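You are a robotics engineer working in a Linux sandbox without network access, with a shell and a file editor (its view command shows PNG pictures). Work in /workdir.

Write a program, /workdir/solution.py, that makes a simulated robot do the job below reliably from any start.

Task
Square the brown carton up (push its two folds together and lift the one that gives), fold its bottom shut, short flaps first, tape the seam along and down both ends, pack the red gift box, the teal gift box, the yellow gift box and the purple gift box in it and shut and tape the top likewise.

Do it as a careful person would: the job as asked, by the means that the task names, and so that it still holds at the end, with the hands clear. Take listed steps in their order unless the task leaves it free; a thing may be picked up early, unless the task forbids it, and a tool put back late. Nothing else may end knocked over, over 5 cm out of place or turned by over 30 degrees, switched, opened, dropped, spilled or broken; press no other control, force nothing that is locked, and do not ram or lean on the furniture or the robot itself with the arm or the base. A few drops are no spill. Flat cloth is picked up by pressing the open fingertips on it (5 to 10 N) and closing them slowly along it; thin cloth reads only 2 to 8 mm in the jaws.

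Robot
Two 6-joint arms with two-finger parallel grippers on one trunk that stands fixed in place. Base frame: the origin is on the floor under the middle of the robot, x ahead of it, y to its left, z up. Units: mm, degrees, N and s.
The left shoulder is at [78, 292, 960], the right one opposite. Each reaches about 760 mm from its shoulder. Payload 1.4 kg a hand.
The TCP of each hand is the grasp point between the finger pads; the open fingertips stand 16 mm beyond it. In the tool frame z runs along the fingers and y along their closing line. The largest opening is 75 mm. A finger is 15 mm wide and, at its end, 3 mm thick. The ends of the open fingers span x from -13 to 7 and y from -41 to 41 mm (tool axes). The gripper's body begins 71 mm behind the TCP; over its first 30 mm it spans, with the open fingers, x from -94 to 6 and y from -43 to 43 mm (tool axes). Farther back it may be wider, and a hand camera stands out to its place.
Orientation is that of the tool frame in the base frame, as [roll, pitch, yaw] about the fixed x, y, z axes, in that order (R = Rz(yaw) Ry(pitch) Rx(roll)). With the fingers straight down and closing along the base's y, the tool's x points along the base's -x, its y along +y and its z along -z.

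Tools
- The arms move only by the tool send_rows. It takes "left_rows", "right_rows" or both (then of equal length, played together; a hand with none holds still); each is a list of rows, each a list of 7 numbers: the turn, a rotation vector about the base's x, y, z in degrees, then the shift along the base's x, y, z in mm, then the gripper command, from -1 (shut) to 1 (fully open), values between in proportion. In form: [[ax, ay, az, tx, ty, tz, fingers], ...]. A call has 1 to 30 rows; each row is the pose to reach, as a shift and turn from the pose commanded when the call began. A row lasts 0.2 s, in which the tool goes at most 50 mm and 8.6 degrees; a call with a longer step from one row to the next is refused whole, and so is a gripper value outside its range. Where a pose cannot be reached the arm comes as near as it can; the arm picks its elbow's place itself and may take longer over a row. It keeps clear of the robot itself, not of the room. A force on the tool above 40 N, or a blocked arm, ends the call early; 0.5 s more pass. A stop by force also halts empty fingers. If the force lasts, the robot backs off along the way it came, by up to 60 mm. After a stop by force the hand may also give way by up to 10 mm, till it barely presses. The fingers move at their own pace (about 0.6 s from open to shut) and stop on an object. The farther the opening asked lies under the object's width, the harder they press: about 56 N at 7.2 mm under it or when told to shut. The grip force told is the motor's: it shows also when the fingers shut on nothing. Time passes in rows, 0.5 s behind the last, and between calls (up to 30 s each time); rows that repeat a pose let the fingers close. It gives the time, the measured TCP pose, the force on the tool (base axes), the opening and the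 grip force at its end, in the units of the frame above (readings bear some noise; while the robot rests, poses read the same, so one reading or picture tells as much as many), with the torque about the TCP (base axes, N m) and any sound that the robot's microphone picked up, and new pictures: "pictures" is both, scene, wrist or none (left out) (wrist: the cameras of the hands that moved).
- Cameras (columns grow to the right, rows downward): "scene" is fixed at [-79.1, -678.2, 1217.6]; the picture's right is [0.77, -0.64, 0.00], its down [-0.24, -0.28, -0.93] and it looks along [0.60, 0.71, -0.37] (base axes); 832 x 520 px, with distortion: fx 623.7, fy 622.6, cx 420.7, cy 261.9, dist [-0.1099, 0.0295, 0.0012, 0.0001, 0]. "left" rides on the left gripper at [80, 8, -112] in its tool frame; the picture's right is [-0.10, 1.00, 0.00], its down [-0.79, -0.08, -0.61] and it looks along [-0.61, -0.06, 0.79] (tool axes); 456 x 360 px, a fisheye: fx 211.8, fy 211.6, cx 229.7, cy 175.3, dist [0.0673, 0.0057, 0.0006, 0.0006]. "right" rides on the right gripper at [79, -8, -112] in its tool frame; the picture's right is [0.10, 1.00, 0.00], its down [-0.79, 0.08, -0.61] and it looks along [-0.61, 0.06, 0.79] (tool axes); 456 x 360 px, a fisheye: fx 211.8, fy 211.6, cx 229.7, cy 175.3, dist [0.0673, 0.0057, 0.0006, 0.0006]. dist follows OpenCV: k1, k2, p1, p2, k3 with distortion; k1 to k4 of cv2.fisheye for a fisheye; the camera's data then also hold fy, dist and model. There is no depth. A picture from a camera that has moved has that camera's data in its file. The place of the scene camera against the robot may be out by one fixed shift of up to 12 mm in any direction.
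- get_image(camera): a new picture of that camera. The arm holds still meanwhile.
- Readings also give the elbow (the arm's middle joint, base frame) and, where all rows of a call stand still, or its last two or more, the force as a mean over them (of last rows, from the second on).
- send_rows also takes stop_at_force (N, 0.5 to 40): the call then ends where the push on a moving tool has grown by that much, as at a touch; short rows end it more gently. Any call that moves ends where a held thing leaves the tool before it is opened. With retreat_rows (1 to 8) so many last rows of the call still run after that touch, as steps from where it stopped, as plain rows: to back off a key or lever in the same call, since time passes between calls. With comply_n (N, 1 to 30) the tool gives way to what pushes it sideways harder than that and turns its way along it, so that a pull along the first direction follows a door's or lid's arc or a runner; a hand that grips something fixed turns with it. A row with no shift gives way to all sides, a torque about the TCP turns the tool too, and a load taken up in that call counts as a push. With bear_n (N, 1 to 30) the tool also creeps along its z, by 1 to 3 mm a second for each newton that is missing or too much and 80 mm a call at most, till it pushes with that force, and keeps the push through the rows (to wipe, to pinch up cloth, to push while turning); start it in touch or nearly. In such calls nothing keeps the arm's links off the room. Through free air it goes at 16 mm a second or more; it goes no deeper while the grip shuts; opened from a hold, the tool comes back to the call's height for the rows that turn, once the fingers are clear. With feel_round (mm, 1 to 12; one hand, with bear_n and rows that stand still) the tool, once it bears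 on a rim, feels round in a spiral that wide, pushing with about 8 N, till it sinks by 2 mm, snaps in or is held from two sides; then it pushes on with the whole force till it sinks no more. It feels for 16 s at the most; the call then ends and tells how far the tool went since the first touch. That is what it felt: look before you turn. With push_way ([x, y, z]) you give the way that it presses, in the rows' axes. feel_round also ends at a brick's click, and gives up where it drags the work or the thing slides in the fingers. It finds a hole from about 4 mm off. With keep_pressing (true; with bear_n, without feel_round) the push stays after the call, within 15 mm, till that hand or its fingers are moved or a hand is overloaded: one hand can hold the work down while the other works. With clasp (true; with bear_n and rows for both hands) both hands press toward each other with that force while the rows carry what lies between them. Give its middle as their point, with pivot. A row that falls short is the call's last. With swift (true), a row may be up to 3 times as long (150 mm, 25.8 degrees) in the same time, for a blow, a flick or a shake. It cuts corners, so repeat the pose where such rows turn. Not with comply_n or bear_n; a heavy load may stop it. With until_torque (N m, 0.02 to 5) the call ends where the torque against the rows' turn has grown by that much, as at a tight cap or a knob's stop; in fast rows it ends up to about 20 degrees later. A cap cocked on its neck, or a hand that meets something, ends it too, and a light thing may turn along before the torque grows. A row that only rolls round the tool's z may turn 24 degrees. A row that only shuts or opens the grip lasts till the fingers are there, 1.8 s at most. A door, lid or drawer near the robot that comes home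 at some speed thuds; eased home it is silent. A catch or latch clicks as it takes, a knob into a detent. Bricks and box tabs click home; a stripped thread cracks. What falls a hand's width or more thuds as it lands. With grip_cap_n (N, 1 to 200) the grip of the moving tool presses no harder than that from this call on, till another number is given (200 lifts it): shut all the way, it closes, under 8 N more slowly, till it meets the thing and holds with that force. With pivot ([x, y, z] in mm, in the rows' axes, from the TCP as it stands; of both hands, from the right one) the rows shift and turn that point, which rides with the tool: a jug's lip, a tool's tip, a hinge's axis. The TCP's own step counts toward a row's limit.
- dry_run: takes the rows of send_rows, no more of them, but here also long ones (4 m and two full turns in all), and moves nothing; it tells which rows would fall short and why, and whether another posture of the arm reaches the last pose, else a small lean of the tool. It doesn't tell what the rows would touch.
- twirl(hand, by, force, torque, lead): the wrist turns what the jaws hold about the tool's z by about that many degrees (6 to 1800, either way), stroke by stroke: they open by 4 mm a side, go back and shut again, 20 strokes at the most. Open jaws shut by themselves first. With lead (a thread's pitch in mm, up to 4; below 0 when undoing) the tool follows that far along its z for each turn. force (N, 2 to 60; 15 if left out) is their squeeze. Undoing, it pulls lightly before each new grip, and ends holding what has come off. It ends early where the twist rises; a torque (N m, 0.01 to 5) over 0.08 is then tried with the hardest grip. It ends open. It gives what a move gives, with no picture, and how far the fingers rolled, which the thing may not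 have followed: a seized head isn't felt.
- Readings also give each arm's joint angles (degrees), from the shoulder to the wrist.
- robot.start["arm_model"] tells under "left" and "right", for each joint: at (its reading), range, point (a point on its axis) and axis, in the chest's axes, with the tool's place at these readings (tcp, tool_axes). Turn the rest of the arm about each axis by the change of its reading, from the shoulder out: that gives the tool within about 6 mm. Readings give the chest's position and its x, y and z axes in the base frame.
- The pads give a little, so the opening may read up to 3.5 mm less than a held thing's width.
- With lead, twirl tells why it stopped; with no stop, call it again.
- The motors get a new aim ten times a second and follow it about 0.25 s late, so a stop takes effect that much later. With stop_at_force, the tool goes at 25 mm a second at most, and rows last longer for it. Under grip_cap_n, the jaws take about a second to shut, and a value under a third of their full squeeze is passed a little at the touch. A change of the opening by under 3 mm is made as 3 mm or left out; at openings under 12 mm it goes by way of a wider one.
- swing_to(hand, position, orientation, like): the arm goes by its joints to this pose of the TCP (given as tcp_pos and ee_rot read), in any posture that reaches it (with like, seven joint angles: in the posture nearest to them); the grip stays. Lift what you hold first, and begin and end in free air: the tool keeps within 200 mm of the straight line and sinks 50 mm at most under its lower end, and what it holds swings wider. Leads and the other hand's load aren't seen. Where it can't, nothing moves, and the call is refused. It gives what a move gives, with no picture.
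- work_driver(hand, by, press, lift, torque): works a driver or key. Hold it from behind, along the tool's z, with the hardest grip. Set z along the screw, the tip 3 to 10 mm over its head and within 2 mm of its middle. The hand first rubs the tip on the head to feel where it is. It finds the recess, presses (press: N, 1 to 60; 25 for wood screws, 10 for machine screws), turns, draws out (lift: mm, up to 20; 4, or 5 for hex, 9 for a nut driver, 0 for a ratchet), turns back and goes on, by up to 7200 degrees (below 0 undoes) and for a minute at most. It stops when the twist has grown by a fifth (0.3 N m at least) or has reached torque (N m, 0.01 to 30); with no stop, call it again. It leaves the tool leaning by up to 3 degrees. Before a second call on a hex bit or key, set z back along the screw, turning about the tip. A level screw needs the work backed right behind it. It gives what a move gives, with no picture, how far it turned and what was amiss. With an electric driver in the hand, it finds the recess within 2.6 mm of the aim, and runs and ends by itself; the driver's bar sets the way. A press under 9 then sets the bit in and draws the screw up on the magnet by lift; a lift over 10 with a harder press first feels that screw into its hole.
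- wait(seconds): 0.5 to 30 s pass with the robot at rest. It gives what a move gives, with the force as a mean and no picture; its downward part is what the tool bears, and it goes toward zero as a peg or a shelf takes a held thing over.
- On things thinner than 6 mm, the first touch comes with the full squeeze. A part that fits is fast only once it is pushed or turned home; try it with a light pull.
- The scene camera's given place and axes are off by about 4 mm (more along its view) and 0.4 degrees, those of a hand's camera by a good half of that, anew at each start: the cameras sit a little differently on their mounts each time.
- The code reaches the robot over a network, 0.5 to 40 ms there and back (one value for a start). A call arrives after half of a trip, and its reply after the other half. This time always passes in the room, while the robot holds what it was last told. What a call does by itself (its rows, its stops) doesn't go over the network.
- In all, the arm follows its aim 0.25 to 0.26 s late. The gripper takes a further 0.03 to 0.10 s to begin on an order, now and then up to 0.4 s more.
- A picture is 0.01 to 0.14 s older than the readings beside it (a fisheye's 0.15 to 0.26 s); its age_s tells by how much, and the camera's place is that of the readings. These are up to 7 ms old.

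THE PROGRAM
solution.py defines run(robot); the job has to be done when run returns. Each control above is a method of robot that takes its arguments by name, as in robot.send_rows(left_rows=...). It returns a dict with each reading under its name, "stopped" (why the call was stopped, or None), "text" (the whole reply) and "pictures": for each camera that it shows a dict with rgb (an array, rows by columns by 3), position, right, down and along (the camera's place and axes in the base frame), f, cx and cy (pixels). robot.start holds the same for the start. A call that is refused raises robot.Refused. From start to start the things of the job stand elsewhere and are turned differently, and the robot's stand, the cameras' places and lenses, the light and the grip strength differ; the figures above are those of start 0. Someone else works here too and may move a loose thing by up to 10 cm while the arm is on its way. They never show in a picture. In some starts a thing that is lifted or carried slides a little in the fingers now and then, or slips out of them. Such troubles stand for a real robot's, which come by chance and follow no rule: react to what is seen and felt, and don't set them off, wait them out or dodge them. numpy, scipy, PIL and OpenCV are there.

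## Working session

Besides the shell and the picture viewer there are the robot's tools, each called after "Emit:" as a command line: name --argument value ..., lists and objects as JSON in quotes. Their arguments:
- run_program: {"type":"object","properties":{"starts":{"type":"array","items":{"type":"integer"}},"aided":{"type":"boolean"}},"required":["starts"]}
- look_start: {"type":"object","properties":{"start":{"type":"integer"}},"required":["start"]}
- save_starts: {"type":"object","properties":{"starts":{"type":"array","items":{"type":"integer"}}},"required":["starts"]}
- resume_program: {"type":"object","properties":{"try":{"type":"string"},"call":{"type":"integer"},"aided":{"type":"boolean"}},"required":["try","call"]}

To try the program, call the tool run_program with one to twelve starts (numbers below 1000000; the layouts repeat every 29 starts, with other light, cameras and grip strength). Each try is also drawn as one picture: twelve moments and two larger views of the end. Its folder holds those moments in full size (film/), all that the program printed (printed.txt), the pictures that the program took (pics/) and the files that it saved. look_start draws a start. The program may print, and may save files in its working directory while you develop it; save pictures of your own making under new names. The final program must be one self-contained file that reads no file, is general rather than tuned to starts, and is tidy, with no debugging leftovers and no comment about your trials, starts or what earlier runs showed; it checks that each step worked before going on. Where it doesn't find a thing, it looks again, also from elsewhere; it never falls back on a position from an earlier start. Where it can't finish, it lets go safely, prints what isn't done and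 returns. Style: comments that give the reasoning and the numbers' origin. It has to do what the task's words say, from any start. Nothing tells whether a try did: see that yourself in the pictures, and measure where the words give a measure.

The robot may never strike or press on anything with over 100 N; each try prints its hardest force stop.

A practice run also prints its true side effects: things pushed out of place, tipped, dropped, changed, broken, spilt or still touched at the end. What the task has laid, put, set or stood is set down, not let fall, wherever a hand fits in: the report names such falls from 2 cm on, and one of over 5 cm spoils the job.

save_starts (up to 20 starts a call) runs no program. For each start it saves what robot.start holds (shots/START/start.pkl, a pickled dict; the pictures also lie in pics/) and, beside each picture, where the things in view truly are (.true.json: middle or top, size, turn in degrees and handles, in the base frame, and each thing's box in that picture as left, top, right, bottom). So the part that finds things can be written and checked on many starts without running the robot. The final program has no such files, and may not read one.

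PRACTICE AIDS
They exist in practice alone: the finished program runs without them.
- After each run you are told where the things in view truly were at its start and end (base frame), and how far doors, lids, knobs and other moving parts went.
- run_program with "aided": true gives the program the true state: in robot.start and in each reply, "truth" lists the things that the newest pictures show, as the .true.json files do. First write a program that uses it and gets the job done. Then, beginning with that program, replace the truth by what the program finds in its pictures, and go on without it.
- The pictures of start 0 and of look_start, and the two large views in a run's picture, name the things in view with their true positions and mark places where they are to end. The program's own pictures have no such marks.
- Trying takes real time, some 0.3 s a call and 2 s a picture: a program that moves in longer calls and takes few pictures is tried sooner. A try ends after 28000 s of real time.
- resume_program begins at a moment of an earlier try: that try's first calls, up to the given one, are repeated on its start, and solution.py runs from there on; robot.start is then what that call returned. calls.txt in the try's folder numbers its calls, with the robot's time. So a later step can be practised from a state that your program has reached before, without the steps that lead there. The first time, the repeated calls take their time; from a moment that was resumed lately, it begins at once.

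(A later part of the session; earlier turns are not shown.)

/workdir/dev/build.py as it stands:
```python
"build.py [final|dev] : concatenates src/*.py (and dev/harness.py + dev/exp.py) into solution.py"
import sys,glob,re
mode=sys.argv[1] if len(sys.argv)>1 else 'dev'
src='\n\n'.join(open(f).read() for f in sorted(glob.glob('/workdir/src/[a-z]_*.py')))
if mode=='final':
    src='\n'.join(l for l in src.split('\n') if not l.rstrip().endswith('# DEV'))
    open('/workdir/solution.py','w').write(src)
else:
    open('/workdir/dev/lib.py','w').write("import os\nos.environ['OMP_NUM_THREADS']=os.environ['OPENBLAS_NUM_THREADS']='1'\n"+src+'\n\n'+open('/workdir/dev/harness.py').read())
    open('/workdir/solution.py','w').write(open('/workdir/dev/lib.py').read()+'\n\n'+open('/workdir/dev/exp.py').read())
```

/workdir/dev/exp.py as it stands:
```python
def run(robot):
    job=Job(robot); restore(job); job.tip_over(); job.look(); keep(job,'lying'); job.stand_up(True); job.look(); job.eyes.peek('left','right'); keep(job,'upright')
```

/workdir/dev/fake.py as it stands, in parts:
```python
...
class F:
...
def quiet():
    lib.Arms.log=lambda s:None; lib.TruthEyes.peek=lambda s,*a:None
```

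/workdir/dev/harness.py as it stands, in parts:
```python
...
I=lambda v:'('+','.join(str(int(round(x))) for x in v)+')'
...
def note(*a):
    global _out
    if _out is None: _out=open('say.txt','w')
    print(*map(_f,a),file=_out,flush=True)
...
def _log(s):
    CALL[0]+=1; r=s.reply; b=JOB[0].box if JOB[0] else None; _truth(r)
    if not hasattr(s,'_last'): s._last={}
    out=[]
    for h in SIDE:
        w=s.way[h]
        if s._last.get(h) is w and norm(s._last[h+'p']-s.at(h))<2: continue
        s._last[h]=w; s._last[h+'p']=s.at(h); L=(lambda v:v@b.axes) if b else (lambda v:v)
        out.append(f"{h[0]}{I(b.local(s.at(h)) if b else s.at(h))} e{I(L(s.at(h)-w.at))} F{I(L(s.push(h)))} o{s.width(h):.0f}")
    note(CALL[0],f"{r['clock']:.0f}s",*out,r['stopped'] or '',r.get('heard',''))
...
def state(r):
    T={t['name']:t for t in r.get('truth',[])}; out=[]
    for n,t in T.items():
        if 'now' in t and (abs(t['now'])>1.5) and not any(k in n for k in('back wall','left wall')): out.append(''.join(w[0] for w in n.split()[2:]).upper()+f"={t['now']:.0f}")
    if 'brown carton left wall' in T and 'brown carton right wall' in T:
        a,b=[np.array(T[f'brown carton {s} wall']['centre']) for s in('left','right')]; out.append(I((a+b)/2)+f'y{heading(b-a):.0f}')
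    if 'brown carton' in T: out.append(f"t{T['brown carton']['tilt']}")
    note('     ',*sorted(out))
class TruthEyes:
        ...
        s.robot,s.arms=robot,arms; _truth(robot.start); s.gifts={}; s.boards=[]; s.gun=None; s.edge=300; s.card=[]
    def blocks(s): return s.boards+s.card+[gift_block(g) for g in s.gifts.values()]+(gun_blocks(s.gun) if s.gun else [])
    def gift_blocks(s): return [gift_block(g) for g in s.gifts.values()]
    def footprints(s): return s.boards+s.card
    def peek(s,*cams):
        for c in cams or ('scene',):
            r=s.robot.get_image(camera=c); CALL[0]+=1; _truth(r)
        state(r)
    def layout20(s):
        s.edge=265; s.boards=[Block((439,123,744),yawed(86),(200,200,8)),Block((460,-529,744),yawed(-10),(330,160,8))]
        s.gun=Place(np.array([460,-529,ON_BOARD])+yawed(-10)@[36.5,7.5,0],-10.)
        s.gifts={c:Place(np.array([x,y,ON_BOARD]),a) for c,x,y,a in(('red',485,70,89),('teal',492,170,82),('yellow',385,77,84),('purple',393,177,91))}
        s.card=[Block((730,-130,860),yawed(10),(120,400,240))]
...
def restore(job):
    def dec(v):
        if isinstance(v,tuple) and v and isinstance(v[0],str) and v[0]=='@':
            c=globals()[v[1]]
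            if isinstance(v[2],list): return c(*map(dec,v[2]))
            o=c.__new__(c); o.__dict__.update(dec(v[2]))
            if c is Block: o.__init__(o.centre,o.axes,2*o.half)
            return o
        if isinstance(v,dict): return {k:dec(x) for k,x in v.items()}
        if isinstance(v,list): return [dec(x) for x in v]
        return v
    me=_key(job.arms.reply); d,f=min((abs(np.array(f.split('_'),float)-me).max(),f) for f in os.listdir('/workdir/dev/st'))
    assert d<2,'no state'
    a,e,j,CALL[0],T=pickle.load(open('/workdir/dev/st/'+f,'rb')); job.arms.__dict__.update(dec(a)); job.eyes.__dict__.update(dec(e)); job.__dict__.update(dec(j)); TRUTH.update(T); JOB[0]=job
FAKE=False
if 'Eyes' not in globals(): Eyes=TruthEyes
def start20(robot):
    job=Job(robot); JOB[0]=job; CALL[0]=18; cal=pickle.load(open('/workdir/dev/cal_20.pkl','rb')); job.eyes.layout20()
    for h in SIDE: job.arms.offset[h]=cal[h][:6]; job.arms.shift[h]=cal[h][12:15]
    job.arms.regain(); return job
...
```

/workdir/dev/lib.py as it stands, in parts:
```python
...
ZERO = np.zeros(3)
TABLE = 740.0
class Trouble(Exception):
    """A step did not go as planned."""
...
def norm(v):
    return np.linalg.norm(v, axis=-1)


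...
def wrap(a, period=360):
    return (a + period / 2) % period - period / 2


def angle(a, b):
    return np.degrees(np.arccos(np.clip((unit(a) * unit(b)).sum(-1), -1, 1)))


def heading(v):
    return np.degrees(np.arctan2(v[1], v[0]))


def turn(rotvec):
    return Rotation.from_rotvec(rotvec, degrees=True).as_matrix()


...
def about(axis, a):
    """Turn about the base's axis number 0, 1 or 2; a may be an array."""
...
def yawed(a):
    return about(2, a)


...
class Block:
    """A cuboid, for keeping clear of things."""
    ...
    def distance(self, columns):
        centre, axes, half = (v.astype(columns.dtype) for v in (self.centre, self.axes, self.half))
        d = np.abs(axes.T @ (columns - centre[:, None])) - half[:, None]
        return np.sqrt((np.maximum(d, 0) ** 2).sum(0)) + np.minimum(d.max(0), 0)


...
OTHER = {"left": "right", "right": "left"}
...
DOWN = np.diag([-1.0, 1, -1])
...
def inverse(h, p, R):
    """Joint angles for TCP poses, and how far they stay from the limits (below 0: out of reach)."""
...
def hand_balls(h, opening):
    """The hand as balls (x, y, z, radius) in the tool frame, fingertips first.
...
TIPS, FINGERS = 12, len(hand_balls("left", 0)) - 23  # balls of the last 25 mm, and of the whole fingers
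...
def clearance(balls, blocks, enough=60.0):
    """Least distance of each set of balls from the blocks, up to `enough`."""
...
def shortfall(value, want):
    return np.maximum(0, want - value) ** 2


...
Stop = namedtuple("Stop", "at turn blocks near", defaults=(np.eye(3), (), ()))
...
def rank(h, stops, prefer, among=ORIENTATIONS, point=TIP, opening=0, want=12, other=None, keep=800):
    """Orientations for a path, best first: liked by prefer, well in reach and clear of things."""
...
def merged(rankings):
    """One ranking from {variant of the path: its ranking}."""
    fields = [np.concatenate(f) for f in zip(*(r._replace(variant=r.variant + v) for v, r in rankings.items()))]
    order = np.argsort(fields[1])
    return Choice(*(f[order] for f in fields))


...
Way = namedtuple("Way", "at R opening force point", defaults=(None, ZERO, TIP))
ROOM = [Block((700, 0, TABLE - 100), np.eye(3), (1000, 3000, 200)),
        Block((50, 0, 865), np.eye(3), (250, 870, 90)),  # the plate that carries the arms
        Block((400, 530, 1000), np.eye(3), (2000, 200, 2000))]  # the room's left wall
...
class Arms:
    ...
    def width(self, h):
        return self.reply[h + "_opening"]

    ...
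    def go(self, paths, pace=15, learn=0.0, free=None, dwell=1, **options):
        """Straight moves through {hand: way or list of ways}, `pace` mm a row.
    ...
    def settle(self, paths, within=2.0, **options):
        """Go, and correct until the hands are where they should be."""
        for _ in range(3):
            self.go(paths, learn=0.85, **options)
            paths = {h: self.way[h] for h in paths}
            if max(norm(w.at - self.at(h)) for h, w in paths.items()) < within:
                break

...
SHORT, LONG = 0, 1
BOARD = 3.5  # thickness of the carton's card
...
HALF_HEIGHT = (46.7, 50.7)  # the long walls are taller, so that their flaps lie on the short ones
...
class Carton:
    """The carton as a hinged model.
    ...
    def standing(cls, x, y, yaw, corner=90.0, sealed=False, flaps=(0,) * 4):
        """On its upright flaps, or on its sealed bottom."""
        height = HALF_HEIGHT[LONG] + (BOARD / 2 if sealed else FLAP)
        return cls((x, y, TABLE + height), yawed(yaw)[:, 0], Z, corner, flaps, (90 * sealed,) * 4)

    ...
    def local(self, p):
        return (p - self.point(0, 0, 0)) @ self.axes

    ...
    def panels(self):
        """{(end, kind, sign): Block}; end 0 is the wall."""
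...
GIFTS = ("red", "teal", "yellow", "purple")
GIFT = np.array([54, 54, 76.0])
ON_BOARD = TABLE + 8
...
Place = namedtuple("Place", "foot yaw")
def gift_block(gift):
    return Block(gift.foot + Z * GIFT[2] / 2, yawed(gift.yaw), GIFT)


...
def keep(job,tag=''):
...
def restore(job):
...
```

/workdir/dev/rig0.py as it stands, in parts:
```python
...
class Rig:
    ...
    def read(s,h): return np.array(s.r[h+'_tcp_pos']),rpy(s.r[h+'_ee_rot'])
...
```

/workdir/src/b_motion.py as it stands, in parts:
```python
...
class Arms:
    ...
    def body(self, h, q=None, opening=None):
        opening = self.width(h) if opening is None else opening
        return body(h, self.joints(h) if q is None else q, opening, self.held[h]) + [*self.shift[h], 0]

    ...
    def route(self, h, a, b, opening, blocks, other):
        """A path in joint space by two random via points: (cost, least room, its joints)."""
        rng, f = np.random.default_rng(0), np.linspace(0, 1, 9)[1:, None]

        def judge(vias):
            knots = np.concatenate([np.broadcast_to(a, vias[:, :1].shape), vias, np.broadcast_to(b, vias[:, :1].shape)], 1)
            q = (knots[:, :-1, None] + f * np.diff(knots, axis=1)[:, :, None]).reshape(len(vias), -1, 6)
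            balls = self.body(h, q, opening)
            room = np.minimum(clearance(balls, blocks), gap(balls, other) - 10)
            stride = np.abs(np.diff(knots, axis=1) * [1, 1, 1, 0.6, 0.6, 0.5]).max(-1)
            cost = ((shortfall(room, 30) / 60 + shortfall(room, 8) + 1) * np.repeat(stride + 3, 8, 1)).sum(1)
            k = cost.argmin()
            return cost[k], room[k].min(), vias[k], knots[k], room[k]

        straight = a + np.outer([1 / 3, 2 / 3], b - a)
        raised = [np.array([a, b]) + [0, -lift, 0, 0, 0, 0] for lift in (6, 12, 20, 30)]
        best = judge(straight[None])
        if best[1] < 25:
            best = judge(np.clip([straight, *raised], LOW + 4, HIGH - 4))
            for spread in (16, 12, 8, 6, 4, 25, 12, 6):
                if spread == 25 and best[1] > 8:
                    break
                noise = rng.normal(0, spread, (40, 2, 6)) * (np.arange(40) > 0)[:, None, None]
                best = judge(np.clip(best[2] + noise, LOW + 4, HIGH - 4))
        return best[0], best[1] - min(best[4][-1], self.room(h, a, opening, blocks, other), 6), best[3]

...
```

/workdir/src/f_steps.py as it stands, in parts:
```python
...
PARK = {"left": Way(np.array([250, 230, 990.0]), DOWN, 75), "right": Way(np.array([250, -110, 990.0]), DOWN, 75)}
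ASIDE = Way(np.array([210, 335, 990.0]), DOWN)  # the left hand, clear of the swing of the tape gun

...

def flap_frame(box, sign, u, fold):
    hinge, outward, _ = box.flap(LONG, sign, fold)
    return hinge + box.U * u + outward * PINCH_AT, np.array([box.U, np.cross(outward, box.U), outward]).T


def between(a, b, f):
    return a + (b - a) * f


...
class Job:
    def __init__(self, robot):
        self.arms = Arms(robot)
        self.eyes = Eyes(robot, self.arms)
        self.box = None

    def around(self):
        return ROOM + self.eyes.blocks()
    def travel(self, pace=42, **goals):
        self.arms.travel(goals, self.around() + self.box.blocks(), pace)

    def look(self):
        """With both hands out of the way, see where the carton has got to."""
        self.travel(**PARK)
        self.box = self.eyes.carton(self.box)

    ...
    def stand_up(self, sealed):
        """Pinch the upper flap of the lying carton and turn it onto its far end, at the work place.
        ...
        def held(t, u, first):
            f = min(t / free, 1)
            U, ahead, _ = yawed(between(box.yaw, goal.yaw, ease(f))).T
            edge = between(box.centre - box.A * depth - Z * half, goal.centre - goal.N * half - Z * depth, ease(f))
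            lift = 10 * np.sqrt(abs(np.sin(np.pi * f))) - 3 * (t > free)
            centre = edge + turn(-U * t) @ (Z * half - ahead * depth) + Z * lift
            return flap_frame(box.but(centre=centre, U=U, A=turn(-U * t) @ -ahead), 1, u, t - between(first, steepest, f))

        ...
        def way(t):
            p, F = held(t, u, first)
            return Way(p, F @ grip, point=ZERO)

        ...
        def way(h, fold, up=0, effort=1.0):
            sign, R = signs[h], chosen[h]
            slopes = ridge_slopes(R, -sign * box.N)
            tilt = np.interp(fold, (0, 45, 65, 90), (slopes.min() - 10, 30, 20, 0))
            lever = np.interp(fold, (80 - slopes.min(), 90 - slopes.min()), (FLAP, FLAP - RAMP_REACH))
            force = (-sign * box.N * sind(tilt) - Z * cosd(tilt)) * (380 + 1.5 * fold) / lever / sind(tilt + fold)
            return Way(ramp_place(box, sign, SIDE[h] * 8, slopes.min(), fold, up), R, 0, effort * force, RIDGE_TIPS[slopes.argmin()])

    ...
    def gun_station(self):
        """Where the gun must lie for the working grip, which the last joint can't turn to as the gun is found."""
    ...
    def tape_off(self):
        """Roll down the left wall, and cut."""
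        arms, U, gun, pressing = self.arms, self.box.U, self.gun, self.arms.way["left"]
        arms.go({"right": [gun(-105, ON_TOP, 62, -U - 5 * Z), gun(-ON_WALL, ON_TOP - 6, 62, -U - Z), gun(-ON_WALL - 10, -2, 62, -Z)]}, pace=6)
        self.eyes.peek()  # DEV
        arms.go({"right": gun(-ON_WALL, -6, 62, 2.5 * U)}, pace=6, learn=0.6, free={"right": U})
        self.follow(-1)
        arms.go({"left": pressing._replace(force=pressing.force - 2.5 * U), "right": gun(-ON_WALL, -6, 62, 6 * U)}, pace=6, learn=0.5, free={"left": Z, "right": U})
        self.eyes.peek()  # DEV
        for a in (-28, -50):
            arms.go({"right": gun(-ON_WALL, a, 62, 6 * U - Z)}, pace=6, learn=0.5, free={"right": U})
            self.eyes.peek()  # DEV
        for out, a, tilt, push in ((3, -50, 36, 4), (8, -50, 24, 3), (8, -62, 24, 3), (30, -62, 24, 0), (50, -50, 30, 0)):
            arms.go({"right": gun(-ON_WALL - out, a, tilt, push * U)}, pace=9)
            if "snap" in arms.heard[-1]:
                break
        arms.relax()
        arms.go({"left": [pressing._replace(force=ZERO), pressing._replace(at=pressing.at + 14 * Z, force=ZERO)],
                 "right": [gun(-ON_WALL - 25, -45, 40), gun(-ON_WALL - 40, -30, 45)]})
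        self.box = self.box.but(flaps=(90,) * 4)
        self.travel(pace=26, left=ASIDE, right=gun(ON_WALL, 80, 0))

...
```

View /workdir/dev/z.png

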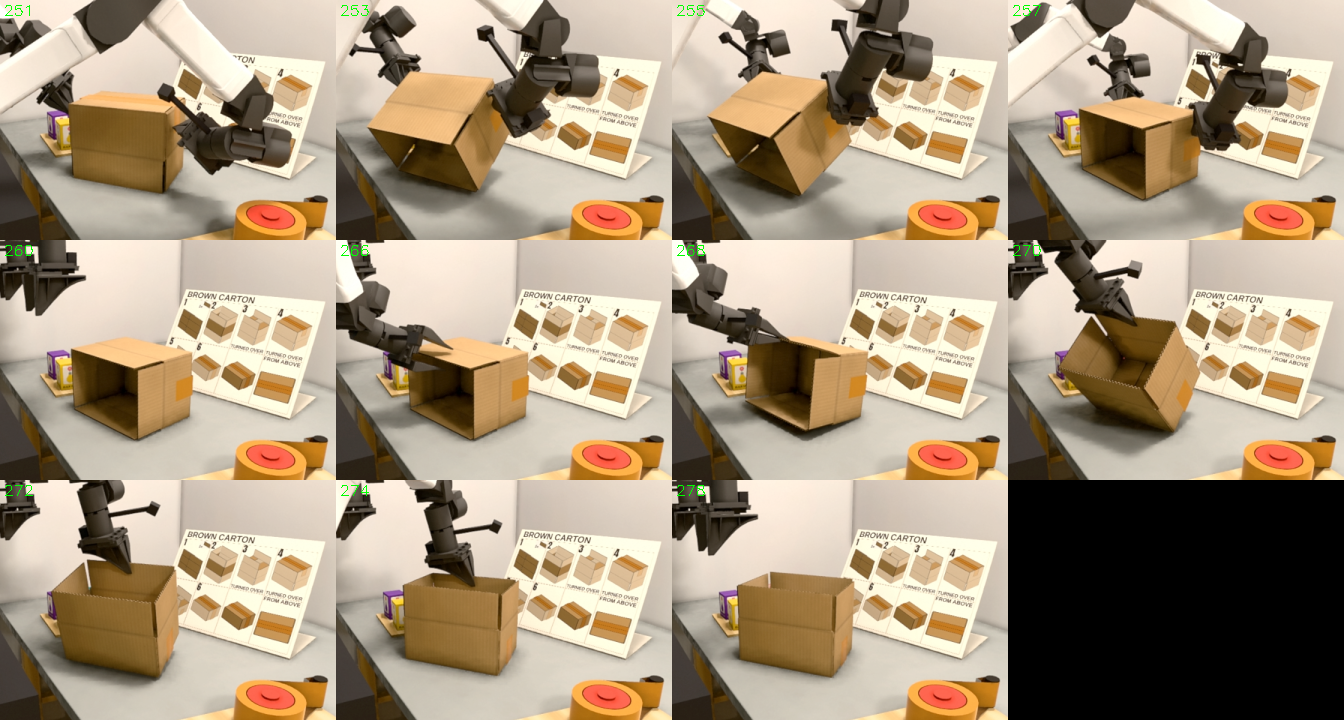

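```bash
cd /workdir
python3 - <<'E'
s=open('src/f_steps.py').read()
s=s.replace('''def flap_frame(box''','''# The gifts go into the left end, so that the right flap can be bent in past square beside them.
# (u, n, and the way in which the gift is tilted: the fingers thicken upward and must miss the flaps)
SLOTS = [(-76, 40, (0, -14)), (-4, 40, (0, -14)), (-75, -38, (14, 0)), (-1, -38, (0, 0))]
GIFT_GRIP = GIFT[2] - 10  # the TCP over the gift's foot
GIFT_BALLS = np.array([(0, 0, z, 38) for z in (30, 46)], float)
OVER_GIFTS = 95
LEANS = range(-24, 49, 6)  # about the closing line, toward the camera


def gift_pose(gift, up=0):
    return gift.foot + up * Z, yawed(gift.yaw)


def slot_path(box, slot):
    """Poses of a gift from over the rim down to the floor: it enters nearer to the middle."""
    u, n, tilt = slot
    tilt = box.axes @ [*tilt, 0]
    T, side = turn(np.cross(Z, tilt)), tilt / max(norm(tilt), 1) * GIFT[0] / 2
    foot = box.point(u, n, -2 * HALF_HEIGHT[SHORT] + BOARD / 2) + side - T @ side
    inward = box.axes @ [12 * (u < -50), -12 * np.sign(n), 0]
    return [(foot + up * Z + share * inward, T @ box.axes) for up, share in ((200, 1), (140, 1), (95, 0), (55, 0), (0, 0))]


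def on_gift(pose, grip, opening=None):
    foot, axes = pose
    return Way(foot + axes[:, 2] * GIFT_GRIP, axes @ grip, opening, point=ZERO)


def gift_grips(h, poses, blocks, opening=75, leans=LEANS):
    """Ranking of the grips, in the gift's frame, that can follow its poses."""
    stops = [Stop(foot + axes[:, 2] * GIFT_GRIP, axes, blocks) for foot, axes in poses]
    return merged({lean: rank(h, stops, lambda G: np.full(len(G), abs(lean) / 12), among=yawed(np.arange(4) * 90) @ DOWN @ about(1, -lean),
                              point=ZERO, opening=opening) for lean in leans})


def flap_frame(box''',1)
s+='''
    # -------- packing

    def beside(self, name):
        """Everything but this gift."""
        return ROOM + self.eyes.blocks(name) + self.box.blocks()

    def pick(self, h, name, grip):
        arms, gift = self.arms, self.eyes.gifts[name]
        self.travel(**{h: on_gift(gift_pose(gift, 70), grip, 75)})
        arms.settle({h: on_gift(gift_pose(gift, 42), grip)})
        arms.settle({h: on_gift(gift_pose(gift), grip)}, pace=12)
        arms.go({h: on_gift(gift_pose(gift), grip, 0)}, dwell=5, grip_cap_n=30)
        note('gift', arms.width(h))  # DEV
        del self.eyes.gifts[name]
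        arms.held[h] = (np.c_[(GIFT_BALLS[:, :3] - GIFT_GRIP * Z) @ grip, GIFT_BALLS[:, 3]],)
        arms.go({h: [on_gift(gift_pose(gift, up), grip) for up in (12, OVER_GIFTS)]})

    def release(self, h, way, opening):
        arms = self.arms
        arms.go({h: way._replace(at=way.at - 3 * Z)}, pace=5)
        arms.go({h: arms.way[h]._replace(opening=opening)}, dwell=3)
        arms.held[h] = ()

    def bring_near(self, name, lean):
        """The left hand sets a gift down where the right hand, leaning so, can take it."""
        arms, gift, blocks = self.arms, self.eyes.gifts[name], self.beside(name)
        x, y, spin = (v.ravel() for v in np.meshgrid(np.arange(self.eyes.edge + 40, 600, 10.0), np.arange(-330, 200, 10.0), (-30, 0, 30)))
        feet, board = np.c_[x, y, np.full_like(x, TABLE)], self.eyes.boards["gift"]
        on_board = np.abs((feet - board.centre) @ board.axes)[:, :2].max(1) < board.half[0] - 30
        feet[on_board, 2] = ON_BOARD
        balls = lambda up: np.c_[feet + up * Z, np.full_like(x, 38)][:, None]
        R = yawed(gift.yaw + spin[:, None] + np.arange(4) * 90) @ DOWN @ about(1, -lean)
        margin = inverse("right", (feet + (GIFT_GRIP + OVER_GIFTS) * Z)[:, None], R)[1].max(1)
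        cost = (shortfall(margin, 14) + shortfall(clearance(balls(50), blocks[3 + len(self.eyes.boards):]), 45) / 40 + norm(feet - gift.foot) / 40
                + 3 * shortfall(clearance(balls(4), self.eyes.footprints()), 4) * ~on_board)
        options = []
        for _ in range(10):
            k = cost.argmin()
            goal = Place(feet[k], gift.yaw + spin[k])
            poses = [gift_pose(p, up) for p in (goal, gift) for up in (0, OVER_GIFTS)]
            left, right = gift_grips("left", poses, blocks), gift_grips("right", poses[:2], blocks, leans=[lean])
            options.append((cost[k] + left.cost[0] + right.cost[0], min(left.room[0], right.room[0]), k, goal, left.R[0]))
            cost[(norm(feet - feet[k]) < 25) & (spin == spin[k])] = np.inf
        total, room, _, goal, grip = min(options, key=lambda o: o[0])
        note('transfer', total, room, goal.foot, angle(grip[:, 2], -Z))  # DEV
        if room < 0:
            raise Trouble(f"no place to hand the {name} gift box over")
        self.pick("left", name, grip)
        self.travel(pace=30, left=on_gift(gift_pose(goal, OVER_GIFTS), grip))
        arms.go({"left": on_gift(gift_pose(goal, 18), grip)}, learn=0.85)
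        self.release("left", on_gift(gift_pose(goal), grip), 75)
        arms.go({"left": on_gift(gift_pose(goal, 60), grip)})
        self.eyes.gifts[name] = goal
        self.travel(left=ASIDE)

    def pack(self, name, slot):
        arms, path = self.arms, slot_path(self.box, slot)
        into = gift_grips("right", path, self.beside(name) + self.packed(), 66)

        def best_pair():
            pick = gift_grips("right", [gift_pose(self.eyes.gifts[name], up) for up in (0, OVER_GIFTS)], self.beside(name))
            total = into.cost[:, None] + pick.cost + 1e6 * (into.variant[:, None] != pick.variant)
            i, j = np.unravel_index(total.argmin(), total.shape)
            note('pack', name, into.cost[0], total[i, j], into.variant[i], into.room[i], pick.room[j])  # DEV
            return total[i, j] - into.cost[0], into.R[i], pick.R[j]

        if best_pair()[0] > 12:
            self.bring_near(name, into.variant[0])
        _, grip, first_grip = best_pair()
        self.pick("right", name, first_grip)
        ways = [on_gift(pose, grip) for pose in path]
        self.travel(pace=30, right=ways[0])
        arms.settle({"right": ways[0]})
        self.eyes.peek("right")  # DEV
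        arms.go({"right": ways[1:3]}, learn=0.85)
        arms.go({"right": ways[3]}, pace=10, learn=0.6)
        self.eyes.peek("right")  # DEV
        arms.go({"right": ways[4]._replace(at=ways[4].at + 6 * Z)}, pace=10, learn=0.6)
        self.release("right", ways[4], 66)
        self.eyes.peek("right")  # DEV
        arms.go({"right": [ways[3], ways[1]]})
        self.eyes.peek("right")  # DEV
        self.filled.append(slot)

    def packed(self):
        return [Block(self.box.point(u, n, -54), self.box.axes, GIFT) for u, n, _ in self.filled]
'''
s=s.replace("        self.box = None\n","        self.box = None\n        self.filled = []\n")
open('src/f_steps.py','w').write(s)
s=open('dev/harness.py').read()
s=s.replace("def blocks(s): return s.boards+s.card+[gift_block(g) for g in s.gifts.values()]+","def blocks(s,but=None): return list(s.boards.values())+s.card+[gift_block(g) for n,g in s.gifts.items() if n!=but]+")
s=s.replace("def footprints(s): return s.boards+s.card","def footprints(s): return list(s.boards.values())+s.card")
s=s.replace("s.boards=[Block((439,123,744),yawed(86),(200,200,8)),Block((460,-529,744),yawed(-10),(330,160,8))]","s.boards={'gift':Block((439,123,744),yawed(86),(200,200,8)),'tape':Block((460,-529,744),yawed(-10),(330,160,8))}")
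s=s.replace("TRUTH.update(T); JOB[0]=job","TRUTH.update(T); JOB[0]=job\n    if isinstance(job.eyes.boards,list): job.eyes.boards=dict(zip(('gift','tape'),job.eyes.boards))")
s=s.replace("    note('     ',*sorted(out))","    b=JOB[0].box if JOB[0] else None\n    for n,t in T.items():\n        if 'gift box' in n and b is not None and abs(b.local(np.array(t['centre']))[:2]/[115,80]).max()<1: out.append(n[0]+I(b.local(np.array(t['centre'])))+f\"{wrap(t['yaw']-b.yaw,90):.0f}/{t['tilt']:.0f}\")\n    note('     ',*sorted(out))")
open('dev/harness.py','w').write(s)
E
cat > dev/t6.py <<'E'
from fake import *
quiet(); r=F(); job=start20(r); r.arms=job.arms; job.box=Carton.standing(442,-156,-52,sealed=True); t=time.time(); job.eyes.gun=job.gun_station(); job.look()
for n,s in zip(GIFTS,SLOTS):
    job.pack(n,s); print('--',r.t,time.time()-t)
E
python3 dev/build.py && cd dev && python3 t6.py | tail -50; python3 -c "
import json;print([t for t in json.load(open('/workdir/shots/20/pics/000_scene.true.json')) if 'red' in str(t)][:1])" | cut -c1-600
```

```text
station [2.5 0 25]
travel {'left': (275, 54), 'right': (172, 41)}
pack red 1.8 75.3 36.0 -11.0 5.1
transfer 7.1 11.8 [305. -10. 740.] 24.0
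travel {'left': (490, 39)}
gift 0.0
travel {'left': (12131, 0)}
travel {'left': (849, 52)}
pack red 1.8 1.8 0.0 8.2 11.8
travel {'right': (406, 11)}
gift 0.0
travel {'right': (352, 29)}
-- 52.70000000000001 2.033789873123169
pack teal 1.8 957.7 48.0 -6.0 -10.2
transfer 7.0 9.8 [305. -10. 740.] 0.0
travel {'left': (545, 26)}
gift 0.0
travel {'left': (2674, 0)}
travel {'left': (533, 18)}
pack teal 1.8 1.8 0.0 8.2 15.4
travel {'right': (432, 23)}
gift 0.0
travel {'right': (474, 33)}
-- 102.30000000000003 3.7813143730163574
pack yellow 6.9 11.7 18.0 5.6 5.0
pack yellow 6.9 11.7 18.0 5.6 5.0
travel {'right': (718, 38)}
gift 0.0
travel {'right': (430, 29)}
-- 129.20000000000002 4.383561134338379
pack purple 8.3 59.4 48.0 -8.0 21.0
transfer 4.0 9.9 [375.  90. 748.] 0.0
travel {'left': (399, 28)}
gift 0.0
travel {'left': (178, 30)}
travel {'left': (460, 26)}
pack purple 8.3 10.1 18.0 4.6 9.9
travel {'right': (389, 39)}
gift 0.0
travel {'right': (396, 24)}
-- 175.99999999999994 5.556000471115112
[]
```

```bash
cd /workdir && python3 - <<'E'
s=open('src/f_steps.py').read()
s=s.replace('''ASIDE = Way(np.array([210, 335, 990.0]), DOWN)  # the left hand, clear of the swing of the tape gun''','''ASIDE = {"left": Way(np.array([210, 335, 990.0]), DOWN), "right": Way(np.array([250, -360, 990.0]), DOWN)}''')
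s=s.replace('left=ASIDE, right=gun','left=ASIDE["left"], right=gun').replace('        self.travel(left=ASIDE)\n','')
s=s.replace('self.travel(**{h: on_gift(gift_pose(gift, 70), grip, 75)})','self.travel(**{h: on_gift(gift_pose(gift, 70), grip, 75), OTHER[h]: ASIDE[OTHER[h]]})')
open('src/f_steps.py','w').write(s)
s=open('src/b_motion.py').read()
s=s.replace("min(best[4][-1], self.room(h, a, opening, blocks, other), 6)","min(max(best[4][-1], 0), self.room(h, a, opening, blocks, other), 6)")
open('src/b_motion.py','w').write(s)
E
cat > dev/t7.py <<'E'
from fake import *
quiet(); r=F(); job=start20(r); r.arms=job.arms
for c in ((442,-156),(500,-170),(420,-110)):
  box=job.box=Carton.standing(*c,-52,sealed=True); print(c)
  for k,slot in enumerate(SLOTS):
    job.filled=SLOTS[:k]; path=slot_path(box,slot)
    ch=gift_grips('right',path,ROOM+box.blocks()+job.packed(),66,range(-24,49,6))
    print(k,[(int(v),round(c),round(m),int(heading(R[:,0]))) for v,c,m,R in list(zip(ch.variant,ch.cost,ch.room,ch.R))[:6]])
    if c[0]==442:
      for pose in path:
        w=on_gift(pose,ch.R[0]); q,m=inverse('right',w.at,w.R); b=body('right',q,66)[TIPS:]
        d=[(round(float(clearance(b,[B]))),key,int(np.argmin(B.distance(b[:,:3].T)-b[:,3]))+TIPS) for key,B in list(box.panels().items())+list(enumerate(job.packed()))]; d.sort(key=lambda x:x[0])
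        print('    ',I(q),round(float(m)),[(a,key,I(hand_balls('right',66)[i]) if i<len(hand_balls('right',66)) else i) for a,key,i in d[:2]])
E
python3 dev/build.py && cd dev && python3 t7.py
```

```text
(442, -156)
0 [(0, 2, 8, 180), (6, 2, 8, 180), (12, 3, 8, 180), (-6, 4, 7, 180), (-12, 9, 5, 180), (18, 12, 3, 180)]
     (22,20,74,73,86,75) 15 [(60, (0, 0, -1), '(2,-36,-6,4)'), (60, (1, 0, -1), '(2,-36,-6,4)')]
     (22,19,89,59,86,75) 29 [(55, (1, 0, -1), '(2,-36,-6,4)'), (57, (1, 1, -1), '(-3,-36,-6,4)')]
     (24,22,95,49,87,77) 39 [(16, (1, 1, 1), '(-19,36,-6,4)'), (28, (1, 0, -1), '(2,-36,-6,4)')]
     (24,25,100,41,87,77) 41 [(9, (1, 1, 1), '(-50,44,-42,11)'), (28, (1, 0, -1), '(-2,-41,-29,8)')]
     (24,30,106,30,87,77) 41 [(8, (1, 1, 1), '(-50,44,-42,11)'), (14, (0, 1, 1), '(-21,38,-16,5)')]
1 [(0, 2, 8, 0), (0, 5, 6, 180), (-6, 7, 5, 180), (-6, 17, 0, 0), (6, 20, 0, 0), (-12, 36, 0, 180)]
     (26,18,77,72,87,-101) 16 [(60, (0, 0, -1), '(-19,36,-6,4)'), (60, (1, 0, -1), '(-19,36,-6,4)')]
     (26,17,91,58,87,-101) 17 [(57, (1, 1, -1), '(-19,36,-6,4)'), (57, (1, 1, 1), '(-8,-36,-6,4)')]
     (27,22,96,49,87,-101) 17 [(16, (1, 1, 1), '(-3,-36,-6,4)'), (38, (1, 0, -1), '(-78,46,-57,12)')]
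     (27,24,101,41,87,-101) 17 [(9, (1, 1, 1), '(-5,-44,-42,11)'), (16, (1, 0, -1), '(-78,46,-57,12)')]
     (27,30,107,29,87,-101) 17 [(8, (1, 1, 1), '(-28,-44,-42,11)'), (10, (1, 0, -1), '(-82,0,-96,14)')]
2 [(18, 7, 6, -90), (12, 22, 1, -90), (24, 27, -2, -90), (30, 60, -10, -90), (36, 120, -19, -90), (48, 137, -21, -90)]
     (20,19,73,74,72,-14) 14 [(60, (0, 0, -1), '(2,36,-6,4)'), (60, (1, 0, -1), '(2,36,-6,4)')]
     (20,19,88,60,72,-14) 28 [(53, (1, 1, -1), '(2,-36,-6,4)'), (60, (0, 0, -1), '(2,36,-6,4)')]
     (21,17,101,48,72,-13) 40 [(17, (1, 0, -1), '(2,36,-6,4)'), (24, (1, 1, -1), '(-2,-41,-29,8)')]
     (21,19,107,40,72,-13) 48 [(10, (1, 0, -1), '(-5,44,-42,11)'), (13, (1, 1, -1), '(-6,-46,-57,12)')]
     (21,25,113,28,72,-13) 60 [(6, (1, 1, -1), '(5,0,-130,12)'), (8, (1, 0, -1), '(-5,44,-42,11)')]
3 [(18, 8, 5, -90), (12, 9, 6, -90), (24, 27, -2, -90), (48, 55, -8, 180), (36, 56, -8, 180), (30, 60, -10, -90)]
     (19,19,75,70,84,-18) 18 [(60, (0, 0, -1), '(2,36,-6,4)'), (60, (1, 0, -1), '(2,36,-6,4)')]
     (19,18,89,56,84,-18) 32 [(56, (1, 1, -1), '(2,36,-6,4)'), (60, (0, 0, -1), '(2,36,-6,4)')]
     (19,17,101,45,84,-19) 43 [(26, (1, 1, -1), '(1,-38,-16,5)'), (60, (0, 0, -1), '(2,36,-6,4)')]
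     (19,20,107,36,84,-19) 52 [(14, (1, 1, -1), '(-6,46,-57,12)'), (41, (0, 1, -1), '(2,36,-6,4)')]
     (19,25,113,25,84,-19) 62 [(5, (1, 1, -1), '(5,0,-130,12)'), (5, 2, '(1,38,-16,5)')]
(500, -170)
0 [(12, 3, 8, 180), (6, 4, 7, 180), (0, 6, 4, 180), (18, 12, 3, 180), (-6, 28, 1, 180), (24, 38, -5, 180)]
1 [(0, 4, 6, 0), (-6, 18, 0, 0), (6, 34, 0, 0), (12, 41, -6, -90), (48, 44, -6, 180), (30, 45, -6, 180)]
2 [(18, 27, 1, -90), (24, 27, -2, -90), (30, 60, -10, -90), (36, 120, -19, -90), (48, 137, -21, -90), (48, 165, -8, 180)]
3 [(18, 10, 5, -90), (24, 27, -2, -90), (48, 54, -8, 180), (36, 57, -8, 180), (30, 60, -10, -90), (42, 76, -12, 180)]
(420, -110)
0 [(0, 2, 8, 180), (6, 2, 8, 180), (12, 3, 8, 180), (-6, 4, 7, 180), (-12, 8, 5, 180), (18, 12, 3, 180)]
1 [(0, 2, 8, 0), (0, 4, 6, 180), (-6, 5, 7, 180), (-6, 17, 0, 0), (6, 20, 0, 0), (-12, 22, 0, 180)]
2 [(18, 7, 6, -90), (12, 7, 4, -90), (24, 27, -2, -90), (30, 60, -10, -90), (36, 120, -19, -90), (48, 137, -21, -90)]
3 [(12, 8, 6, -90), (18, 8, 5, -90), (24, 27, -2, -90), (30, 60, -10, -90), (36, 126, -19, -90), (48, 138, -21, -90)]
```

```bash
cd /workdir && python3 - <<'E'
s=open('src/f_steps.py').read()
a=s.index('def slot_path'); b=s.index('def on_gift')
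s=s[:a]+'''def slot_path(box, slot):
    """Poses of a gift from over the rim down to the floor.

    It enters nearer to the middle, and tilted toward the robot: so high, the hand can't point down."""
    u, n, tilt = slot
    tilt, entry = box.axes @ [*tilt, 0], -18 * box.N
    edge, up = tilt / max(norm(tilt), 1) * GIFT[0] / 2, Z * GIFT[2] / 2
    centre = box.point(u, n, -2 * HALF_HEIGHT[SHORT] + BOARD / 2) + edge + turn(np.cross(Z, tilt)) @ (up - edge)
    inward = box.axes @ [12 * (u < -50), -12 * np.sign(n), 0]
    turns = [turn(np.cross(Z, between(tilt, entry, f))) for f in (1, 0.55, 0.2, 0, 0)]
    return [(centre + height * Z + share * inward - T @ up, T @ box.axes) for T, height, share in zip(turns, (205, 140, 95, 55, 0), (1, 1, 0.3, 0, 0))]


'''+s[b:]
open('src/f_steps.py','w').write(s)
E
python3 dev/build.py && cd dev && python3 t7.py | grep -v "^     (.*60, (" && python3 t6.py
```

```text
(442, -156)
0 [(0, 2, 8, 180), (6, 2, 8, 180), (12, 3, 8, 180), (-6, 4, 7, 180), (-12, 8, 5, 180), (18, 12, 3, 180)]
     (22,17,92,55,86,75) 33 [(54, (1, 0, -1), '(2,-36,-6,4)'), (56, (1, 1, -1), '(-14,-36,-6,4)')]
     (24,21,97,48,86,76) 40 [(20, (1, 1, 1), '(-19,36,-6,4)'), (32, (1, 0, -1), '(2,-36,-6,4)')]
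     (24,25,100,41,87,77) 41 [(9, (1, 1, 1), '(-50,44,-42,11)'), (28, (1, 0, -1), '(-2,-41,-29,8)')]
     (24,30,106,30,87,77) 41 [(8, (1, 1, 1), '(-50,44,-42,11)'), (14, (0, 1, 1), '(-21,38,-16,5)')]
1 [(0, 2, 8, 0), (-6, 4, 7, 180), (0, 4, 6, 180), (-6, 17, 0, 0), (6, 20, 0, 0), (-12, 21, 0, 180)]
     (26,15,94,54,87,-101) 17 [(56, (1, 1, -1), '(-8,36,-6,4)'), (59, (1, 1, 1), '(-8,-36,-6,4)')]
     (27,20,98,47,87,-101) 17 [(20, (1, 1, 1), '(-8,-36,-6,4)'), (36, (1, 1, -1), '(-28,44,-42,11)')]
     (27,24,101,41,87,-101) 17 [(9, (1, 1, 1), '(-5,-44,-42,11)'), (16, (1, 0, -1), '(-78,46,-57,12)')]
     (27,30,107,29,87,-101) 17 [(8, (1, 1, 1), '(-5,-44,-42,11)'), (10, (1, 0, -1), '(-82,0,-96,14)')]
2 [(0, 2, 8, -90), (6, 2, 8, -90), (12, 3, 8, -90), (-6, 7, 6, -90), (18, 7, 6, -90), (24, 27, -2, -90)]
     (24,23,82,68,82,-13) 20 [(54, (1, 0, -1), '(2,36,-6,4)'), (54, (1, 1, -1), '(2,-36,-6,4)')]
     (24,29,83,67,78,-14) 21 [(19, (1, 0, -1), '(2,36,-6,4)'), (32, (1, 1, -1), '(1,-38,-16,5)')]
     (23,35,85,64,76,-15) 24 [(10, (1, 0, -1), '(-16,44,-42,11)'), (22, (1, 1, 1), '(-78,-46,-57,12)')]
     (23,39,91,54,76,-15) 34 [(8, (1, 0, -1), '(-16,44,-42,11)'), (11, 1, '(-37,-41,-29,8)')]
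3 [(0, 4, 6, -90), (6, 5, 6, -90), (12, 6, 6, -90), (18, 8, 5, -90), (-6, 10, 5, -90), (24, 27, -2, -90)]
     (21,30,83,64,89,-17) 24 [(32, (1, 1, -1), '(1,-38,-16,5)'), (50, (1, 1, 1), '(-78,46,-57,12)')]
     (21,35,85,61,90,-17) 27 [(23, (1, 1, 1), '(-78,-46,-57,12)'), (31, (1, 1, -1), '(-5,-44,-42,11)')]
     (21,39,91,50,90,-17) 38 [(6, 2, '(-27,38,-16,5)'), (17, (1, 1, 1), '(-82,0,-96,14)')]
(500, -170)
0 [(0, 2, 8, 180), (6, 2, 8, 180), (12, 3, 8, 180), (-6, 5, 7, 180), (-12, 12, 4, 180), (18, 12, 3, 180)]
1 [(0, 3, 7, 0), (0, 7, 5, 180), (-6, 18, 0, 0), (6, 23, 0, 0), (12, 41, -6, -90), (48, 44, -6, 180)]
2 [(6, 2, 8, -90), (0, 3, 8, -90), (12, 3, 8, -90), (18, 7, 6, -90), (24, 27, -2, -90), (0, 50, -8, 180)]
3 [(6, 5, 6, -90), (0, 6, 6, -90), (12, 6, 6, -90), (18, 8, 5, -90), (24, 27, -2, -90), (0, 50, -8, 180)]
(420, -110)
0 [(0, 2, 8, 180), (6, 2, 8, 180), (12, 3, 8, 180), (-6, 4, 7, 180), (-12, 8, 5, 180), (18, 12, 3, 180)]
1 [(0, 2, 8, 0), (-6, 4, 7, 180), (0, 4, 6, 180), (-6, 17, 0, 0), (6, 20, 0, 0), (-12, 20, 0, 180)]
2 [(0, 2, 8, -90), (6, 2, 8, -90), (12, 3, 8, -90), (18, 7, 6, -90), (-6, 7, 6, -90), (24, 27, -2, -90)]
3 [(0, 4, 6, -90), (6, 5, 6, -90), (12, 6, 6, -90), (18, 8, 5, -90), (-6, 9, 5, -90), (24, 27, -2, -90)]
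station [2.5 0 25]
travel {'left': (275, 54), 'right': (172, 41)}
pack red 1.8 75.3 36.0 -11.0 5.1
transfer 7.1 11.8 [305. -10. 740.] 24.0
travel {'left': (490, 39), 'right': (519, 54)}
gift 0.0
travel {'left': (535, 26)}
pack red 1.8 1.8 0.0 8.2 11.8
travel {'left': (543, 26), 'right': (708, 11)}
gift 0.0
travel {'right': (384, 29)}
-- 50.40000000000001 3.0392978191375732
pack teal 1.8 957.7 48.0 -6.0 -10.2
transfer 7.0 9.8 [305. -10. 740.] 0.0
travel {'left': (545, 26), 'right': (435, 34)}
gift 0.0
travel {'left': (375, 27)}
pack teal 1.8 1.8 0.0 8.2 15.4
travel {'left': (500, 26), 'right': (636, 22)}
gift 0.0
travel {'right': (475, 33)}
-- 96.50000000000003 5.899435520172119
pack yellow 1.8 11.5 18.0 5.6 5.0
pack yellow 1.8 11.5 18.0 5.6 5.0
travel {'left': (72, 26), 'right': (705, 25)}
gift 0.0
travel {'right': (544, 42)}
-- 124.40000000000003 6.829882860183716
pack purple 4.5 58.0 48.0 -8.0 21.0
transfer 5.2 14.3 [305. -10. 740.] 0.0
travel {'left': (442, 29), 'right': (390, 19)}
gift 0.0
travel {'left': (298, 42)}
pack purple 4.5 4.5 0.0 6.0 14.3
travel {'left': (506, 20), 'right': (692, 13)}
gift 0.0
travel {'right': (382, 23)}
-- 169.49999999999997 8.804234504699707
```

```bash
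cd /workdir && cat > dev/exp.py <<'E'
def run(robot):
    job=Job(robot); restore(job)
    for n,s in zip(GIFTS,SLOTS): job.pack(n,s)
    job.look(); job.eyes.peek('right'); keep(job,'packed')
E
python3 dev/build.py
```

```text
(no output)
```

Emit:
resume_program --try "063_start20" --call 233 --aided true

```text
start 20: the program crashed; ended at 589 s after 43 calls; force stops 1, the hardest at 40 N; side effects: gift red is still touched; gift teal is still touched; picture: runs/064_start20/film.png
truly, at the start (base frame, mm): red gift box middle [485.0, 70.0, 786.0], turned 89.0 degrees; brown carton inside top [358.0, -156.0, 818.0], turned -84.0 degrees; teal gift box middle [492.0, 170.0, 786.0], turned 82.0 degrees; yellow gift box middle [385.0, 77.0, 786.0], turned 84.0 degrees; purple gift box middle [393.0, 177.0, 786.0], turned 91.0 degrees; brown carton left bottom flap middle [314.0, -126.0, 748.0], turned to 0.0 degrees (shut 90.0, open 0.0); brown carton front bottom flap middle [314.0, -161.0, 742.0], turned to 0.0 degrees (shut 90.0, open 0.0); brown carton left wall middle [399.0, -117.0, 748.0], turned to 2.0 degrees (shut 90.0, open 0.0); brown carton back bottom flap middle [331.0, -310.0, 751.0], turned to 0.0 degrees (shut 90.0, open 0.0); brown carton back wall middle [419.0, -301.0, 751.0], turned to 178.0 degrees (shut 90.0, open 0.0); brown carton right bottom flap middle [338.0, -345.0, 744.0], turned to -0.0 degrees (shut 90.0, open 0.0); brown carton left top flap middle [483.0, -107.0, 748.0], turned to 0.0 degrees (shut 90.0, open 0.0); brown carton front top flap middle [491.0, -142.0, 742.0], turned to 0.0 degrees (shut 90.0, open 0.0); brown carton right wall middle [423.0, -336.0, 744.0], turned to 2.0 degrees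 (shut 90.0, open 0.0); gift board middle [439.0, 123.0, 744.0], turned 86.0 degrees; brown carton back top flap middle [507.0, -291.0, 751.0], turned to 0.0 degrees (shut 90.0, open 0.0)
truly, at the end (base frame, mm): brown carton middle [511.0, -117.0, 792.0], turned -50.0 degrees; red gift box middle [274.0, 23.0, 767.0], turned -70.0 degrees; teal gift box middle [315.0, -31.0, 793.0], turned 53.0 degrees; yellow gift box middle [385.0, 77.0, 786.0], turned 84.0 degrees; purple gift box middle [393.0, 177.0, 786.0], turned 91.0 degrees; brown carton left wall middle [381.0, -80.0, 792.0], turned to 89.3 degrees (shut 90.0, open 0.0); brown carton left top flap middle [381.0, -80.0, 877.0], turned to -0.0 degrees (shut 90.0, open 0.0); brown carton left bottom flap middle [405.0, -109.0, 746.0], turned to 89.8 degrees (shut 90.0, open 0.0); brown carton back wall middle [393.0, -216.0, 792.0], turned to 90.7 degrees (shut 90.0, open 0.0); brown carton back bottom flap middle [423.0, -191.0, 742.0], turned to 90.1 degrees (shut 90.0, open 0.0); brown carton back top flap middle [394.0, -215.0, 881.0], turned to 0.9 degrees (shut 90.0, open 0.0); brown carton front bottom flap middle [481.0, -141.0, 742.0], turned to 90.1 degrees (shut 90.0, open 0.0); gift board middle [439.0, 123.0, 744.0], turned 86.0 degrees; brown carton front top flap middle [511.0, -117.0, 881.0], turned to 0.3 degrees (shut 90.0, open 0.0); brown carton right wall middle [523.0, -252.0, 792.0], turned to 89.3 degrees (shut 90.0, open 0.0); brown carton right top flap middle [523.0, -252.0, 877.0], turned to 0.0 degrees (shut 90.0, open 0.0)
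truly, parts that move: brown carton left bottom flap turns from 90 (shut) to 0 (open) degrees: 0 at the start, 0 to 91.3 on the way, 89.8 at the end; brown carton front bottom flap turns from 90 (shut) to 0 (open) degrees: 0 at the start, 0 to 90.2 on the way, 90.1 at the end; brown carton left wall turns from 90 (shut) to 0 (open) degrees: 2 at the start, 2 to 89.3 on the way, 89.3 at the end; brown carton back bottom flap turns from 90 (shut) to 0 (open) degrees: 0 at the start, 0 to 90.3 on the way, 90.1 at the end; brown carton back wall turns from 90 (shut) to 0 (open) degrees: 178 at the start, 90.7 to 178 on the way, 90.7 at the end; brown carton right bottom flap turns from 90 (shut) to 0 (open) degrees: -0 at the start, -0 to 90 on the way, 89.8 at the end; brown carton left top flap turns from 90 (shut) to 0 (open) degrees: 0 at the start, 0 to 0 on the way, -0 at the end; brown carton front top flap turns from 90 (shut) to 0 (open) degrees: 0 at the start, -12.7 to 10.9 on the way, 0.3 at the end
Traceback (most recent call last):
  File "solution.py", line 1402, in run
    for n,s in zip(GIFTS,SLOTS): job.pack(n,s)
                                 ~~~~~~~~^^^^^
  File "solution.py", line 1276, in pack
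    self.bring_near(name, into.variant[0])
    ~~~~~~~~~~~~~~~^^^^^^^^^^^^^^^^^^^^^^^
  File "solution.py", line 1260, in bring_near
    self.release("left", on_gift(gift_pose(goal), grip), 75)
    ~~~~~~~~~~~~^^^^^^^^^^^^^^^^^^^^^^^^^^^^^^^^^^^^^^^^^^^^
  File "solution.py", line 1229, in release
    arms.go({h: way._replace(at=way.at - 3 * Z)}, pace=5)
    ~~~~~~~^^^^^^^^^^^^^^^^^^^^^^^^^^^^^^^^^^^^^^^^^^^^^^
  File "solution.py", line 418, in go
    self.play({h: np.array(t + t[-1:] * dwell) for h, t in tracks.items()}, **options)
    ~~~~~~~~~^^^^^^^^^^^^^^^^^^^^^^^^^^^^^^^^^^^^^^^^^^^^^^^^^^^^^^^^^^^^^^^^^^^^^^^^^
  File "solution.py", line 378, in play
    raise Trouble(f"a move was cut short: {reason}")
<run_path>.Trouble: a move was cut short: stopped in row 9 (left hand): the force on the tool passed its limit at 40 N (the readings are from after the stop); the commanded pose is now the measured one
```

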